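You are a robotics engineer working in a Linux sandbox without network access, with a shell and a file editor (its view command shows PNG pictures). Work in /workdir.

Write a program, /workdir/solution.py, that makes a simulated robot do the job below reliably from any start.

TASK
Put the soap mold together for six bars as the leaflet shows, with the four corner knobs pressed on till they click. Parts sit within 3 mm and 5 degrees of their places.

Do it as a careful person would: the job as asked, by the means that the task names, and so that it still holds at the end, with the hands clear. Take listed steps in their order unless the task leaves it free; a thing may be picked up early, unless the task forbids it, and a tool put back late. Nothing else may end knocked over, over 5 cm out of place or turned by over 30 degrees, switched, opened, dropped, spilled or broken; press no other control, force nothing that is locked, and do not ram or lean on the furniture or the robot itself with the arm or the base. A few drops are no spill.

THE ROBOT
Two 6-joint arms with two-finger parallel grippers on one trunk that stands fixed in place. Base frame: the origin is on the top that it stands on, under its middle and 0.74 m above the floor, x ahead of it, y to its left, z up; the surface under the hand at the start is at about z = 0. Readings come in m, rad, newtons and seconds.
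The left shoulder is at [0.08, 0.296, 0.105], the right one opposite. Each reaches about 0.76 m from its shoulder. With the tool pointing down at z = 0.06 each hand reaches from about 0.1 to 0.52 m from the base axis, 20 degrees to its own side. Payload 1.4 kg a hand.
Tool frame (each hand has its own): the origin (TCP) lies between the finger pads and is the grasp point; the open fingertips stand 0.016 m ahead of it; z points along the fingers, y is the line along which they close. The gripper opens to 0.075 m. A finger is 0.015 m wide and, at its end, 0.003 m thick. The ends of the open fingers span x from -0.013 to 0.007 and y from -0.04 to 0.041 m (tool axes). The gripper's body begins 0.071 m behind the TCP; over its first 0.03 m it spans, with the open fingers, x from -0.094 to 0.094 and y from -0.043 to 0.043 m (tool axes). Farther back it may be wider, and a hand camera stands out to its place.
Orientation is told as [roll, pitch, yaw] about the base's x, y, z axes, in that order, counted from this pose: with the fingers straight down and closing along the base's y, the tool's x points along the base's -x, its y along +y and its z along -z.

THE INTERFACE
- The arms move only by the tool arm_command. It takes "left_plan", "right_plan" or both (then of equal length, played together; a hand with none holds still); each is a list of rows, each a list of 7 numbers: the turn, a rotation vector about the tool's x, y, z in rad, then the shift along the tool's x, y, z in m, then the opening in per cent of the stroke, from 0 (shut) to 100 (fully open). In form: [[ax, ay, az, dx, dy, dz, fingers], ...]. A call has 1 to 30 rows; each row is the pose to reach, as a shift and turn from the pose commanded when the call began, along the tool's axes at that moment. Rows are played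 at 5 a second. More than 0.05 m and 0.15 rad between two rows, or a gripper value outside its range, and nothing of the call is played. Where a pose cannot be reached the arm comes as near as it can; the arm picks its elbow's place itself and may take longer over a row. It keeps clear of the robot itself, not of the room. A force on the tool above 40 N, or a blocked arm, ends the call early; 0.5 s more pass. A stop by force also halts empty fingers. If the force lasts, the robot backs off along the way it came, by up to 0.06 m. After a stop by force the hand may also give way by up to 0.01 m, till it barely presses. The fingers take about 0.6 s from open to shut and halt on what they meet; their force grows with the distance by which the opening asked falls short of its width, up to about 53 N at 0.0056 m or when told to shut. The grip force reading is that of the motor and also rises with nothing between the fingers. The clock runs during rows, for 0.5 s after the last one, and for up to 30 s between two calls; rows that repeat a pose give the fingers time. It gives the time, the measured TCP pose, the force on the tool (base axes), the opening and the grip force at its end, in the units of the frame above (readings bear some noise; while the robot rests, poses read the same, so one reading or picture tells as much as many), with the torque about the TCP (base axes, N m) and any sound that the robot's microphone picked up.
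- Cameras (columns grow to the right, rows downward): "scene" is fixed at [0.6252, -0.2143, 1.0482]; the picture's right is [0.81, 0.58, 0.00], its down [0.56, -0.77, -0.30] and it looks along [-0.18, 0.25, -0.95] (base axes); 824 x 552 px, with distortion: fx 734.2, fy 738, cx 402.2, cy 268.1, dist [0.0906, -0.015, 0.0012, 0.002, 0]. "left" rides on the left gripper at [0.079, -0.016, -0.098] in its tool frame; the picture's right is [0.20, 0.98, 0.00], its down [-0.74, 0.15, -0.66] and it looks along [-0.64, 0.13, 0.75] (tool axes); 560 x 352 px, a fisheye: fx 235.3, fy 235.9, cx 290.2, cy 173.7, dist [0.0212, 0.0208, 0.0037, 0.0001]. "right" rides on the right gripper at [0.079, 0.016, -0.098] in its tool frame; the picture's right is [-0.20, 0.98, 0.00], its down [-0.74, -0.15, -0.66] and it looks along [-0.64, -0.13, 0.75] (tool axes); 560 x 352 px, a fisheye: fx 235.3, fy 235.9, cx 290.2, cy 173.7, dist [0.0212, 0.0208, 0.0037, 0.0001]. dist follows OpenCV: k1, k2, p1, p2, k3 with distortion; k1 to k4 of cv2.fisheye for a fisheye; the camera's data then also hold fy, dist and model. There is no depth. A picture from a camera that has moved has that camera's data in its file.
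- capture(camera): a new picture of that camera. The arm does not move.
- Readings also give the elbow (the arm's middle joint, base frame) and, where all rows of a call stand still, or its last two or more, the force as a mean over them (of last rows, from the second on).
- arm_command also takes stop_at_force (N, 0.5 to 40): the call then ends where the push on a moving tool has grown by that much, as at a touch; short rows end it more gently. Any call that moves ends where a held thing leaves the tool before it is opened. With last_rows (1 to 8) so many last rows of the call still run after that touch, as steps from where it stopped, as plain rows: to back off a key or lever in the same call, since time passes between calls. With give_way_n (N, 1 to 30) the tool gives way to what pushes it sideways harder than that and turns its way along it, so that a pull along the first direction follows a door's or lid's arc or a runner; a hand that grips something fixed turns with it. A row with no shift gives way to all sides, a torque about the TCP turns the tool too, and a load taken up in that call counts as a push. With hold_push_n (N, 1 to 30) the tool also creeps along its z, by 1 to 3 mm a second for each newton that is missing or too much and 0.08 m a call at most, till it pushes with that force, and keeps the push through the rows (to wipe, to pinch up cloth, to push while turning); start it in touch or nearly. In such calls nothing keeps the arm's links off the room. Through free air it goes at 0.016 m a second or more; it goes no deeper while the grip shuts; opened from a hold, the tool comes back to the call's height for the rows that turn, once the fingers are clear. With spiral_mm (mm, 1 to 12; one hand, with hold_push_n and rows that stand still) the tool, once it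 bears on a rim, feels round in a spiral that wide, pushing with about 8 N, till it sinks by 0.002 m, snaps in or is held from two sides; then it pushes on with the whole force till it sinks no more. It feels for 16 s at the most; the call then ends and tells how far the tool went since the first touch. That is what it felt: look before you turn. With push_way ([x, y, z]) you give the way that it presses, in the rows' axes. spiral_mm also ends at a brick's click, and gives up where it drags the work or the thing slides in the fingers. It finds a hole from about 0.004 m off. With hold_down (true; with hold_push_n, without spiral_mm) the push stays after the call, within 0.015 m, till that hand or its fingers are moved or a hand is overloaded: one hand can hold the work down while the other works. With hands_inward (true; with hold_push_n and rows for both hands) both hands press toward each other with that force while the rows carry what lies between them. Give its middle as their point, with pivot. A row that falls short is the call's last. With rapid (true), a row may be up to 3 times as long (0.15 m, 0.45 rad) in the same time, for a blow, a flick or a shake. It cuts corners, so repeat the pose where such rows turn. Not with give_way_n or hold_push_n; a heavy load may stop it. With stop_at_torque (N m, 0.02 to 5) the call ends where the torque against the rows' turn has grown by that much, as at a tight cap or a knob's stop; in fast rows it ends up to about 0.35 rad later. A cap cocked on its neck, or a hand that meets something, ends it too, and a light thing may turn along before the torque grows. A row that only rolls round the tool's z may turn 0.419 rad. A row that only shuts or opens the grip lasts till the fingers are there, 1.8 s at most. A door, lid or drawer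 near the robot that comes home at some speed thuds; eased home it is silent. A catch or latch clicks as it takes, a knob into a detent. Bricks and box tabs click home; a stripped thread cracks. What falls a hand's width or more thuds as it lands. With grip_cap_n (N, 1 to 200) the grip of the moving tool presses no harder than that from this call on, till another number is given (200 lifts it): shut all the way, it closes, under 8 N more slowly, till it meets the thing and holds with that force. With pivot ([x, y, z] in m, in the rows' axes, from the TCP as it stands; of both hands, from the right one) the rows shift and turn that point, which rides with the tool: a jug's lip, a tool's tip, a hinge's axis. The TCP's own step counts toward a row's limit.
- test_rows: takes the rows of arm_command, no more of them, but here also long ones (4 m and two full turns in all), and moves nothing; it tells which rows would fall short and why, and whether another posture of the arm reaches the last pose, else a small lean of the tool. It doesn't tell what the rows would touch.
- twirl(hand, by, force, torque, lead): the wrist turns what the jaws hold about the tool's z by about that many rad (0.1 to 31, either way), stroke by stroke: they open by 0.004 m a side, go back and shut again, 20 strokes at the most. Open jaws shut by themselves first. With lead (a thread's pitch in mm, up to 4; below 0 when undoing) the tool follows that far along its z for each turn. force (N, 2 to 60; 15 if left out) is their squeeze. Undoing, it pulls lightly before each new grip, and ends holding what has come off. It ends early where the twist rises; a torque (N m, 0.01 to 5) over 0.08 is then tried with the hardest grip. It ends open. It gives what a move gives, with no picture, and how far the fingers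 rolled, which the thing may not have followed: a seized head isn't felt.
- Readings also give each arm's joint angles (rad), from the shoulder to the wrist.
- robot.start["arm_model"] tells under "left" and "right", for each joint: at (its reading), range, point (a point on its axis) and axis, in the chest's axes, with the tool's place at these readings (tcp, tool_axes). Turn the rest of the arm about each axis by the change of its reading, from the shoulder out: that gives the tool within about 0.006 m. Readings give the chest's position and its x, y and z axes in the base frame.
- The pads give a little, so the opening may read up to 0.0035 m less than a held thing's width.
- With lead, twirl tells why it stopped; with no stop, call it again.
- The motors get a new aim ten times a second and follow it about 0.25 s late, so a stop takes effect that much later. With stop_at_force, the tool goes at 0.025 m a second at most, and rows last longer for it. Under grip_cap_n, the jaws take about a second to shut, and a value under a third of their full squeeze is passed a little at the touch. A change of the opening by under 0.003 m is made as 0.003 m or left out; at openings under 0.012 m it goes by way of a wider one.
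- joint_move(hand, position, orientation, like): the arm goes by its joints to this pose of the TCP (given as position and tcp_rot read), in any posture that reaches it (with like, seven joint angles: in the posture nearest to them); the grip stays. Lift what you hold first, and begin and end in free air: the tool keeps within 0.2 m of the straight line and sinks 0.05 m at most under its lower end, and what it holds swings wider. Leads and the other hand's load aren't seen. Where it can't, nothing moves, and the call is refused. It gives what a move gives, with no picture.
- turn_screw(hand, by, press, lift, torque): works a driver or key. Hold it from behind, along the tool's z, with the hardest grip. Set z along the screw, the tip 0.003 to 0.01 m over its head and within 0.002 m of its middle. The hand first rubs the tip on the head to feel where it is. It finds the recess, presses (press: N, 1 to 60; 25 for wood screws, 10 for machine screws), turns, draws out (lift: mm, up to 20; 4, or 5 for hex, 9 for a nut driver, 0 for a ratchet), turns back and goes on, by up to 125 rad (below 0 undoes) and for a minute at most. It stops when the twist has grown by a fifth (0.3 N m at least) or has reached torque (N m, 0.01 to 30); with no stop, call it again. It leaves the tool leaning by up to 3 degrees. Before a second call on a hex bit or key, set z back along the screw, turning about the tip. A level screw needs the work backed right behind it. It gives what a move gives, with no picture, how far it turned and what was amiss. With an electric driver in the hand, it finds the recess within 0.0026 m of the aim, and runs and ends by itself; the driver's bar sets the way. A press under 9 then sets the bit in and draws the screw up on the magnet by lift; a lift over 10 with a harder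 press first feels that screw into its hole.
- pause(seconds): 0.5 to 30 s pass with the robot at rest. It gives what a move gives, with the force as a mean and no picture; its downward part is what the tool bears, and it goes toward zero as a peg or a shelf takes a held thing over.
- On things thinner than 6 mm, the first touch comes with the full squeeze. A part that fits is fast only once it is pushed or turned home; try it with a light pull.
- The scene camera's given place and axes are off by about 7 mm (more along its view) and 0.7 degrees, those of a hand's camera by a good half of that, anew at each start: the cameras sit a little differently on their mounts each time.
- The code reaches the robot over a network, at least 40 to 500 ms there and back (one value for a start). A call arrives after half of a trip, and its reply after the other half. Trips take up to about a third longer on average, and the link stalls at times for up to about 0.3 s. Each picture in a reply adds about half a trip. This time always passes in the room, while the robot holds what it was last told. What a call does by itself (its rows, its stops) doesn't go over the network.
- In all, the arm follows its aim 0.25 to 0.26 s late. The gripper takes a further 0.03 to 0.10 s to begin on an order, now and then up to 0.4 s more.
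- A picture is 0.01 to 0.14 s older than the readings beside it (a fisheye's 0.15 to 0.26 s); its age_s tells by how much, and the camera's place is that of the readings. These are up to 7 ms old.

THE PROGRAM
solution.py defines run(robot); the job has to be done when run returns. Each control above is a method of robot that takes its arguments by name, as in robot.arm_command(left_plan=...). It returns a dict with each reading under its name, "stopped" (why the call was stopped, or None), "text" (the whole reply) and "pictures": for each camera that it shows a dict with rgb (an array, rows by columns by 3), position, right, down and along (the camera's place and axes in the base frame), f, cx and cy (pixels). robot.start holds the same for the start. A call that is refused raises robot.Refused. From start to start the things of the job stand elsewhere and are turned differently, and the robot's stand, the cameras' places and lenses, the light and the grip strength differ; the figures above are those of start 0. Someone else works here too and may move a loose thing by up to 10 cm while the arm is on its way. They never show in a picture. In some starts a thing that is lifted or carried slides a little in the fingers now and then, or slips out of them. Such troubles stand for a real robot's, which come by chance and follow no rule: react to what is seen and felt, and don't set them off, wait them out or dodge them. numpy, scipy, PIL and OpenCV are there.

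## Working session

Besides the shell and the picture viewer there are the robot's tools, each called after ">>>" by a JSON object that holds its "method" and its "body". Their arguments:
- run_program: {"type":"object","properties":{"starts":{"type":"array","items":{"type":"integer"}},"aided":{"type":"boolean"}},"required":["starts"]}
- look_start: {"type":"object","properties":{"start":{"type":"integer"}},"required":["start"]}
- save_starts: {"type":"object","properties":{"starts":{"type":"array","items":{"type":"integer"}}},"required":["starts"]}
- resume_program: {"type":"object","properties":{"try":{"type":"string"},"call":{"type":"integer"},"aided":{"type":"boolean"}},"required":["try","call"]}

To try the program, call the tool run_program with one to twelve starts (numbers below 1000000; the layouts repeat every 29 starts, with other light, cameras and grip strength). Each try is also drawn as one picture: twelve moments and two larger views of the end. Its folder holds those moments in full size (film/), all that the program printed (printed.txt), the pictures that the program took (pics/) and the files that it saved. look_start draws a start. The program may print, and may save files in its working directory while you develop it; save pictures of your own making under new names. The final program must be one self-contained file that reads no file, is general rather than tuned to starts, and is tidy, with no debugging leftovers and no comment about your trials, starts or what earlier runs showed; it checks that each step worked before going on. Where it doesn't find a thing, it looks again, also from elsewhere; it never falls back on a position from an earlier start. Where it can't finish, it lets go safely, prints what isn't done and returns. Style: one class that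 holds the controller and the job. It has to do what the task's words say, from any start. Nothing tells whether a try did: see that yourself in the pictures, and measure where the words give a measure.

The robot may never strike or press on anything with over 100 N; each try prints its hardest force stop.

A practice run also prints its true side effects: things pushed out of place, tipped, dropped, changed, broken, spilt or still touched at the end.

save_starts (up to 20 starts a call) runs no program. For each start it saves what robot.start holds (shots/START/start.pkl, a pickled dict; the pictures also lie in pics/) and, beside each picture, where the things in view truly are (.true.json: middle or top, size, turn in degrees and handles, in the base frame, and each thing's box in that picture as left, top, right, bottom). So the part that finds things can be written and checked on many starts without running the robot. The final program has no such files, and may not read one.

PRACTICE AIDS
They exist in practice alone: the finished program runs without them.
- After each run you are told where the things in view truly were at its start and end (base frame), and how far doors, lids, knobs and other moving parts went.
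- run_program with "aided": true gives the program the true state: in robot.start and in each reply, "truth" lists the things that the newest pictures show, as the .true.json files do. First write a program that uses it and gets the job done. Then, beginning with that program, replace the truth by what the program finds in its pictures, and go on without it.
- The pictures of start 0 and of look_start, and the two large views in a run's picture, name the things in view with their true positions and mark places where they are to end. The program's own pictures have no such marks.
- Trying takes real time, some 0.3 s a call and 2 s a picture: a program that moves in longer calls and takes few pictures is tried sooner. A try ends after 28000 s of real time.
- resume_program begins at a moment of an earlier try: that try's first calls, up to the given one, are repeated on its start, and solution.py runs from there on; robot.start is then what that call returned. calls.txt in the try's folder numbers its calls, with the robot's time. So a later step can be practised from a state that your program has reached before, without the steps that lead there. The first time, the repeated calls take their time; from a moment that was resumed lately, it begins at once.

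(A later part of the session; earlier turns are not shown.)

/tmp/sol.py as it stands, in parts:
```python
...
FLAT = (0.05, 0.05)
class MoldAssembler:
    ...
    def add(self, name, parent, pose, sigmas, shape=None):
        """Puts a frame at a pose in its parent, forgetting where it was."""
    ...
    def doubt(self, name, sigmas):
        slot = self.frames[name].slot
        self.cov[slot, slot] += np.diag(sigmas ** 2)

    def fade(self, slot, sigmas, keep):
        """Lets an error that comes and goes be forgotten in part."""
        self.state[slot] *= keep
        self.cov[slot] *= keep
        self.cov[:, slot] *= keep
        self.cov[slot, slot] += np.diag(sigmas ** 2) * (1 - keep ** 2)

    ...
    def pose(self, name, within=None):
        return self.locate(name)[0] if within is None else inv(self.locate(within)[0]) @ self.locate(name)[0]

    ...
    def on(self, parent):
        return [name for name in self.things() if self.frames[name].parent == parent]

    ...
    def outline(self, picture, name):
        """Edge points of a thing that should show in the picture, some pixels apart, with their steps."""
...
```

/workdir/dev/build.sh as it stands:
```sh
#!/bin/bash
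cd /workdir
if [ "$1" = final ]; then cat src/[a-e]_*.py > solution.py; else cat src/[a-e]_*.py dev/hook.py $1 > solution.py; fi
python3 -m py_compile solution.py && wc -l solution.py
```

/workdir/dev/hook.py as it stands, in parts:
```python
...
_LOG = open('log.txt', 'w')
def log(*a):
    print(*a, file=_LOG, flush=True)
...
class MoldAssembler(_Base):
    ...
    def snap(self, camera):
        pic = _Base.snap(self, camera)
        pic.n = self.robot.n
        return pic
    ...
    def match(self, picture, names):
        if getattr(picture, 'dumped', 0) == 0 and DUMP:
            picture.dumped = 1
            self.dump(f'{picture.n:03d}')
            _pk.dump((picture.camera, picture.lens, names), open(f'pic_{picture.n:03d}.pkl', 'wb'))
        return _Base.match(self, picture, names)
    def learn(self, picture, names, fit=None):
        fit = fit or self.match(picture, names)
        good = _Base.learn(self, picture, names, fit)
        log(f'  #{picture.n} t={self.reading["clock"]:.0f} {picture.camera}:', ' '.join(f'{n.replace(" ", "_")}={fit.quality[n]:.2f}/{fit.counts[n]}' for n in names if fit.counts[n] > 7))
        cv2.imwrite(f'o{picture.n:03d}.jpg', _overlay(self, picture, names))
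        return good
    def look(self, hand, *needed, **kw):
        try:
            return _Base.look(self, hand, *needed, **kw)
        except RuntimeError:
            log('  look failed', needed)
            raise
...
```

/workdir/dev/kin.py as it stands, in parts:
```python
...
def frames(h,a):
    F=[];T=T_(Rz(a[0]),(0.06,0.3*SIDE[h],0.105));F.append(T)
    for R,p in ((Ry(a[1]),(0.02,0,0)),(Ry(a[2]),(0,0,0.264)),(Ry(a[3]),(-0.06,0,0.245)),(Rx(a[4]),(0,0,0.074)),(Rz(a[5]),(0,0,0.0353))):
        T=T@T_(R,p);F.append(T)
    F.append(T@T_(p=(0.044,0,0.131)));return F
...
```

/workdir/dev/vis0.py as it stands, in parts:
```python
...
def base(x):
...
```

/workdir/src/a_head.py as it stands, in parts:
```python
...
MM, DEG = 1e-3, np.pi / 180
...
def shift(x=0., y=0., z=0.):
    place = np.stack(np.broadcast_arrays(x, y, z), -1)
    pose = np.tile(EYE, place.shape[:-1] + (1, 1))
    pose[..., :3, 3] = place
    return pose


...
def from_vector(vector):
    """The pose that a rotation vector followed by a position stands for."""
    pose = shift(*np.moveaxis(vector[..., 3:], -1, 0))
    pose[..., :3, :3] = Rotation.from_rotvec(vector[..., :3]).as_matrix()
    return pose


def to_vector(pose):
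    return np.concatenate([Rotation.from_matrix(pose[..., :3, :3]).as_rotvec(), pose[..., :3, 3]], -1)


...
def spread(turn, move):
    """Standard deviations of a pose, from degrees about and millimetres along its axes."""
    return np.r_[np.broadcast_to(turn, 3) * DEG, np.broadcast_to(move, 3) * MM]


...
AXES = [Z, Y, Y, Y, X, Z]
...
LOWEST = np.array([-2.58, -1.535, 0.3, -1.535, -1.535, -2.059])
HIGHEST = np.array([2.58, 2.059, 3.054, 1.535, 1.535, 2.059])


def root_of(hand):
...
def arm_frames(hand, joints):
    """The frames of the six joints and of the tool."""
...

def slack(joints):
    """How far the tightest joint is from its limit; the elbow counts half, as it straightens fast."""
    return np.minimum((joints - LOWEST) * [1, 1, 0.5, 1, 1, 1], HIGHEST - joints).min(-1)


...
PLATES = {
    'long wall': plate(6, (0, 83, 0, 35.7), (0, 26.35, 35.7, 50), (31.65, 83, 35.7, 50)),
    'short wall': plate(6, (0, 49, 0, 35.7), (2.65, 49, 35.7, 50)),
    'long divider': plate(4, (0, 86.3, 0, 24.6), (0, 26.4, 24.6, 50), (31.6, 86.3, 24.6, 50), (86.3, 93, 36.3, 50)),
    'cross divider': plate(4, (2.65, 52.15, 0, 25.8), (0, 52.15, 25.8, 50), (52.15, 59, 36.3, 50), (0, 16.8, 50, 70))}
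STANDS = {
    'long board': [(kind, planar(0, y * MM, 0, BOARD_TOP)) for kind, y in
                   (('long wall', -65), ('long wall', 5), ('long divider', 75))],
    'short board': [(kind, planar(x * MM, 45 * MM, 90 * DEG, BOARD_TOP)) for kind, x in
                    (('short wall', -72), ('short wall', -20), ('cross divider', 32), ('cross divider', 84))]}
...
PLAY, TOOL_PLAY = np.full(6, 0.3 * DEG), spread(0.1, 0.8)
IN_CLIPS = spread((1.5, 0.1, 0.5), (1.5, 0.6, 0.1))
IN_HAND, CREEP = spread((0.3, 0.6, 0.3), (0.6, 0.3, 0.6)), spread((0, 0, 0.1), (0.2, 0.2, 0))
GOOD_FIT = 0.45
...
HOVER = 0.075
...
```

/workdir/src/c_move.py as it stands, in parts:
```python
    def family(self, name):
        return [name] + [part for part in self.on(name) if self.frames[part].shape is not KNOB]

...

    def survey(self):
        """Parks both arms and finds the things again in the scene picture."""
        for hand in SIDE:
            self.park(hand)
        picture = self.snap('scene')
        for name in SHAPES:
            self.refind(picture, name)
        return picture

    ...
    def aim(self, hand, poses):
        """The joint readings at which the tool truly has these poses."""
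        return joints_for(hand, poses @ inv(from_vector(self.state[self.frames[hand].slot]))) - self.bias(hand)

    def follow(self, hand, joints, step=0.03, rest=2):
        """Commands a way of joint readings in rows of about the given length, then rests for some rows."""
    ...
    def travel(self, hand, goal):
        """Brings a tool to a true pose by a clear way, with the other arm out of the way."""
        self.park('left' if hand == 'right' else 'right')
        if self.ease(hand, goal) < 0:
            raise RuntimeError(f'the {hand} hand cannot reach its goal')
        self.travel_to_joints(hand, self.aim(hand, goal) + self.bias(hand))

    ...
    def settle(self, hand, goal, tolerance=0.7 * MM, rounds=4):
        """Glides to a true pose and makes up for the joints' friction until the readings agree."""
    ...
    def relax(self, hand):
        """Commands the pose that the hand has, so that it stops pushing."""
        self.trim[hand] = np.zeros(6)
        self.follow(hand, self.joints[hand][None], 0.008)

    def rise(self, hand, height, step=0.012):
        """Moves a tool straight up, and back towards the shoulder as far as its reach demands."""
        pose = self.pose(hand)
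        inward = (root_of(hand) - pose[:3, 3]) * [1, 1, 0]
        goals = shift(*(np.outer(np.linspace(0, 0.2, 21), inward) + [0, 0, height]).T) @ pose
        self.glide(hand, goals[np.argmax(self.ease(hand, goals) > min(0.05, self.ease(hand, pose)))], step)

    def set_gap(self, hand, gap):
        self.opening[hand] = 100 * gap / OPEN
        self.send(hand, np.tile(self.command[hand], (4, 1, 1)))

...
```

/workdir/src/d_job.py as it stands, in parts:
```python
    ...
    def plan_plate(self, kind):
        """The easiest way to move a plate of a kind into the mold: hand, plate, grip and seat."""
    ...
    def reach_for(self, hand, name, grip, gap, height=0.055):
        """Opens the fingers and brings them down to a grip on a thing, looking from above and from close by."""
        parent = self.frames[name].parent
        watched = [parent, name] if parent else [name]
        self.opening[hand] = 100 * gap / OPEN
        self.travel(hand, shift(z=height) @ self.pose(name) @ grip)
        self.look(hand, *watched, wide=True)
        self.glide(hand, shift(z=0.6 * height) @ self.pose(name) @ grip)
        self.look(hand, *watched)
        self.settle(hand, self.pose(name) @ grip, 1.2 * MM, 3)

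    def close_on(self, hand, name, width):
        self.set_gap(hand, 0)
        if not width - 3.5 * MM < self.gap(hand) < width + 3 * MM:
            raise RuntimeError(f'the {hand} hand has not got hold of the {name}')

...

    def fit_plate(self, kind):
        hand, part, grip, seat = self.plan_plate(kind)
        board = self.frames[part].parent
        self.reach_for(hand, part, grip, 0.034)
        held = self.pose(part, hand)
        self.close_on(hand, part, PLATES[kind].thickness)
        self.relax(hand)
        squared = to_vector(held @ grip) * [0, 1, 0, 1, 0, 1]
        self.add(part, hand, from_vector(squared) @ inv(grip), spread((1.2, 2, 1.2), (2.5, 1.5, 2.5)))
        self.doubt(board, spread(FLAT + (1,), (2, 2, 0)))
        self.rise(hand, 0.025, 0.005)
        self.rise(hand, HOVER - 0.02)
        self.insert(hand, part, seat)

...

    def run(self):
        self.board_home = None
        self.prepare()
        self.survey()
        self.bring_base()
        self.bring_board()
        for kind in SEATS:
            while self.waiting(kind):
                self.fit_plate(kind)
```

```bash
cd /workdir && python3 - <<'EOF'
import re
def sub(path, old, new, count=1):
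    s=open(path).read()
    assert old in s, (path, old)
    open(path,'w').write(s.replace(old,new,count))

# ---- head
sub('src/a_head.py', "IN_HAND, CREEP = spread((0.3, 0.6, 0.3), (0.6, 0.3, 0.6)), spread((0, 0, 0.1), (0.2, 0.2, 0))",
"GRIPPED, SLIPPED = spread((0.8, 0.4, 0.8), (0.8, 1, 0.8)), spread((2, 7, 2), (5, 1, 5))\nIN_HAND, CREEP = spread((0.2, 0.05, 0.2), 0.2), spread((0, 0, 0.1), (0.2, 0.2, 0))")
sub('src/a_head.py', "HIGHEST = np.array([2.58, 2.059, 3.054, 1.535, 1.535, 2.059])\n",
"HIGHEST = np.array([2.58, 2.059, 3.054, 1.535, 1.535, 2.059])\nSTIFFNESS = np.array([80, 80, 80, 10, 10, 10])\n")
sub('src/a_head.py', '''def slack(joints):''', '''def windup(hand, joints, point, force):
    """How far the soft joints have to be commanded beyond their place to push with a force at a point."""
    links = arm_frames(hand, joints)
    return np.cross(links[range(6), :3, AXES], point - links[:6, :3, 3]) @ force / STIFFNESS


def slack(joints):''')

# ---- look
s=open('src/c_move.py').read()
a=s.index("    def look(self");b=s.index("    def survey(self")
s=s[:a]+'''    def look(self, hand, target, wide=False):
        """Takes a picture with a hand's camera and matches a thing, its neighbours and what the hand holds."""
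        picture = self.snap(hand)
        groups = [self.frames[target].parent or target] + (['base', *STANDS] if wide else [])
        names = [name for name in self.on(hand) + [part for group in groups for part in self.family(group)]
                 if len(self.outline(picture, name)[0]) >= 25]
        names = list(dict.fromkeys([target] + names))
        held = [name for name in names if self.frames[name].parent == hand]
        for name in names:
            self.doubt(name, IN_HAND if name in held else CREEP)
        fit = self.match(picture, names)
        if fit.quality[target] < GOOD_FIT:
            self.doubt(groups[0], spread(FLAT + (4,), (12, 12, 0)))
            self.fade(self.plays[hand], 2 * PLAY, 0.5)
            fit = self.match(picture, names)
        for name in held:
            cov = self.cov.copy()
            self.doubt(name, SLIPPED)
            slipped = self.match(picture, names)
            log('     slip gain', round(slipped.score - fit.score, 1))
            if slipped.score > fit.score + 2.5:
                fit = slipped
            else:
                self.cov = cov
        for name in [target] + held:
            if fit.quality[name] < GOOD_FIT:
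                raise RuntimeError(f'the {name} is not where it was expected')
        self.learn(picture, names, fit)
        return picture

'''+s[b:]
open('src/c_move.py','w').write(s)

s=open('src/d_job.py').read()
s=s.replace('''        parent = self.frames[name].parent
        watched = [parent, name] if parent else [name]
''','').replace("self.look(hand, *watched, wide=True)","self.look(hand, name, wide=True)").replace("self.look(hand, *watched)","self.look(hand, name)")
a=s.index("    def fit_plate(self");b=s.index("    def run(self")
s=s[:a]+'''    def take(self, hand, part, grip, gap, width):
        """Grips a part; from then on it rides with the hand, squared up between the pads."""
        self.reach_for(hand, part, grip, gap)
        error = to_vector(self.pose(part, hand) @ grip)
        self.close_on(hand, part, width)
        self.add(part, hand, from_vector(error * [0, 1, 0, 1, 0, 1]) @ inv(grip), GRIPPED)

    def holding_at(self, hand, part, pose):
        """The tool poses that put the held part at some poses on the base."""
        return self.pose('base') @ pose @ inv(self.pose(part, hand))

    def offset(self, part, seat):
        """How a part is turned and shifted against its seat."""
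        return to_vector(inv(seat) @ self.pose(part, 'base'))

    def line_up(self, hand, part, seat, height):
        for _ in range(3):
            self.settle(hand, self.holding_at(hand, part, seat @ shift(z=height)))
            self.look(hand, 'base')
            offset = self.offset(part, seat)
            log('   aligned', (offset / spread(1, 1)).round(1))
            if (abs(offset) < spread((1.5, 1, 0.5), (0.7, 0.7, 3))).all():
                return

    def lower(self, hand, part, seat, low):
        """Lets a held part down towards its seat, swaying it ever wider where it hangs. Tells whether it got low."""
        stuck = 0
        while stuck < 4 and self.offset(part, seat)[5] > low + 0.7 * MM * stuck:
            height, rows = self.offset(part, seat)[5], np.arange(1, 29 if stuck else 6)
            sway = np.sin(np.outer(rows, 2 * np.pi / np.array([11, 9, 13, 14, 6.5, 1]))) * spread((0.3, 0.4, 0.4), (2, 2, 0))
            sway *= (stuck and stuck + 0.5) * np.sin(np.pi * rows[:, None] / len(rows)) ** 0.5
            sway[:, 5] = np.maximum(height - 0.009 * np.minimum(rows / 5, 1), -0.004)
            self.follow(hand, self.aim(hand, self.holding_at(hand, part, seat @ from_vector(sway))) + self.trim[hand])
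            if stuck:
                self.look(hand, 'base')
            log('   down', stuck, (self.offset(part, seat) / spread(1, 1)).round(1))
            stuck = 0 if height - self.offset(part, seat)[5] > 3 * MM else stuck + 1
        return stuck < 4

    def fit_plate(self, kind):
        hand, part, grip, seat = self.plan_plate(kind)
        board = self.frames[part].parent
        self.take(hand, part, grip, 0.034, PLATES[kind].thickness)
        self.relax(hand)
        self.doubt(board, spread(FLAT + (1,), (2, 2, 0)))
        self.rise(hand, 0.025, 0.005)
        self.rise(hand, HOVER - 0.02)
        self.insert(hand, part, seat)

    def insert(self, hand, part, seat):
        self.travel(hand, self.holding_at(hand, part, seat @ shift(z=HOVER)))
        self.look(hand, 'base')
        height = 0.056
        for _ in range(4):
            self.line_up(hand, part, seat, height)
            if self.lower(hand, part, seat, 1.5 * MM) or self.offset(part, seat)[5] < 8 * MM:
                break
            height = self.offset(part, seat)[5] + 8 * MM
        else:
            raise RuntimeError(f'the {part} does not go in')
        self.relax(hand)
        self.set_gap(hand, 0.02)
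        self.add(part, 'base', seat, spread((1, 1, 0.5), (0.6, 0.6, 3)))
        self.rise(hand, 0.06)
        self.look(hand, part)
        log('   end', (self.offset(part, seat) / spread(1, 1)).round(1))

'''+s[b:]
s=s.replace("np.sin(np.pi * rows[:, None] / len(rows)) ** 0.5","np.sqrt(abs(np.sin(np.pi * rows[:, None] / len(rows))))")
open('src/d_job.py','w').write(s)
EOF
sed -i 's/^def log(\*a):/def log(*a):/' dev/hook.py; grep -n "^def log" dev/lib.py || echo "def log(*a): print(*a)" >> dev/lib.py; dev/build.sh
```

```text
1327 solution.py
```

>>> {"method": "run_program", "body": {"starts": [2,0], "aided": true}}

```text
start 2: the program ran to its end; ended at 562 s after 303 calls; force stops 0; side effects: none; picture: runs/012_start2/film.png
truly, at the start (base frame, m): soap mold base middle [0.32, 0.205, 0.042], turned -1.0 degrees; long mold wall middle [0.338, -0.102, 0.035], turned -91.0 degrees; short mold wall middle [0.438, 0.547, 0.035], turned 0.0 degrees; cross divider middle [0.438, 0.443, 0.045], turned 0.0 degrees; long mold wall middle [0.408, -0.103, 0.035], turned -91.0 degrees; short mold wall middle [0.438, 0.495, 0.035], turned 0.0 degrees; cross divider middle [0.438, 0.391, 0.045], turned 0.0 degrees; long divider middle [0.478, -0.105, 0.035], turned -91.0 degrees; corner knob middle [0.31, 0.58, 0.019], turned -180.0 degrees; corner knob middle [0.328, 0.495, 0.019], turned -90.0 degrees; corner knob middle [0.308, 0.372, 0.019], turned 5.0 degrees; corner knob middle [0.353, 0.352, 0.015], turned 112.0 degrees; teal washcloth middle [0.355, -0.28, 0.023], its own corners [[0.35, -0.289, 0.003], [0.463, -0.302, 0.005], [0.404, -0.333, 0.036], [0.226, -0.307, 0.003]], 26% lying open; parts board middle [0.403, -0.103,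 0.012], turned -91.0 degrees; parts board middle [0.393, 0.475, 0.012], turned -90.0 degrees
truly, at the end (base frame, m): soap mold base middle [0.328, 0.178, 0.042], turned 13.0 degrees; long mold wall middle [0.315, 0.233, 0.047], turned 13.0 degrees; short mold wall middle [0.416, 0.199, 0.047], turned -77.0 degrees; cross divider middle [0.357, 0.185, 0.057], turned -76.0 degrees; long mold wall middle [0.342, 0.124, 0.047], turned 14.0 degrees; short mold wall middle [0.241, 0.157, 0.047], turned -77.0 degrees; cross divider middle [0.301, 0.171, 0.057], turned -76.0 degrees; long divider middle [0.329, 0.178, 0.047], turned 14.0 degrees; corner knob middle [0.31, 0.58, 0.019], turned -180.0 degrees; corner knob middle [0.328, 0.495, 0.019], turned -90.0 degrees; corner knob middle [0.308, 0.372, 0.019], turned 5.0 degrees; corner knob middle [0.353, 0.352, 0.015], turned 113.0 degrees; teal washcloth middle [0.355, -0.28, 0.023], its own corners [[0.35, -0.289, 0.003], [0.463, -0.302, 0.005], [0.404, -0.333, 0.036], [0.226, -0.307, 0.003]], 26% lying open; parts board middle [0.393, 0.475, 0.012], turned -90.0 degrees; parts board middle [0.403, -0.103, 0.012], turned -91.0 degrees; soap mold leaflet middle [0.64, 0.231, 0.133], turned -90.0 degrees

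start 0: the program ran to its end; ended at 50 s after 24 calls; force stops 0; side effects: none; picture: runs/012_start0/film.png
truly, at the start (base frame, m): soap mold base middle [0.538, -0.007, 0.042], turned -95.0 degrees; long mold wall middle [0.779, 0.03, 0.035], turned 2.0 degrees; short mold wall middle [0.157, 0.139, 0.035], turned 86.0 degrees; cross divider middle [0.26, 0.131, 0.045], turned 86.0 degrees; long mold wall middle [0.776, 0.1, 0.035], turned 2.0 degrees; short mold wall middle [0.208, 0.135, 0.035], turned 86.0 degrees; cross divider middle [0.312, 0.127, 0.045], turned 86.0 degrees; long divider middle [0.773, 0.17, 0.035], turned 2.0 degrees; corner knob middle [0.145, -0.006, 0.019], turned 118.0 degrees; corner knob middle [0.2, 0.025, 0.019], turned -4.0 degrees; corner knob middle [0.117, 0.109, 0.019], turned 144.0 degrees; corner knob middle [0.352, 0.142, 0.015], turned 154.0 degrees; soap mold leaflet middle [0.491, 0.348, 0.133], turned 0.0 degrees; parts board middle [0.225, 0.089, 0.012], turned -4.0 degrees; parts board middle [0.776, 0.095, 0.012], turned 2.0 degrees
truly, at the end (base frame, m): soap mold base middle [0.386, -0.176, 0.042], turned -57.0 degrees; long mold wall middle [0.779, 0.03, 0.035], turned 2.0 degrees; short mold wall middle [0.153, 0.141, 0.035], turned 83.0 degrees; cross divider middle [0.256, 0.128, 0.045], turned 83.0 degrees; long mold wall middle [0.776, 0.1, 0.035], turned 2.0 degrees; short mold wall middle [0.205, 0.134, 0.035], turned 83.0 degrees; cross divider middle [0.308, 0.123, 0.045], turned 83.0 degrees; long divider middle [0.773, 0.17, 0.035], turned 2.0 degrees; corner knob middle [0.137, -0.005, 0.019], turned 116.0 degrees; corner knob middle [0.193, 0.025, 0.019],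 turned -7.0 degrees; corner knob middle [0.113, 0.112, 0.019], turned 142.0 degrees; corner knob middle [0.351, 0.14, 0.014], turned 155.0 degrees; parts board middle [0.219, 0.087, 0.012], turned -7.0 degrees; soap mold leaflet middle [0.491, 0.348, 0.133], turned 0.0 degrees
el_to_joints(hand, self.aim(hand, goal) + self.bias(hand))
    ~~~~~~~~~~~~~~~~~~~~~^^^^^^^^^^^^^^^^^^^^^^^^^^^^^^^^^^^^^^^^^^^^^^
  File "solution.py", line 925, in travel_to_joints
    way = self.route(hand, self.joints[hand] + self.bias(hand), end)
  File "solution.py", line 879, in route
    raise RuntimeError(f'the {hand} arm finds no clear way')
RuntimeError: the left arm finds no clear way
```

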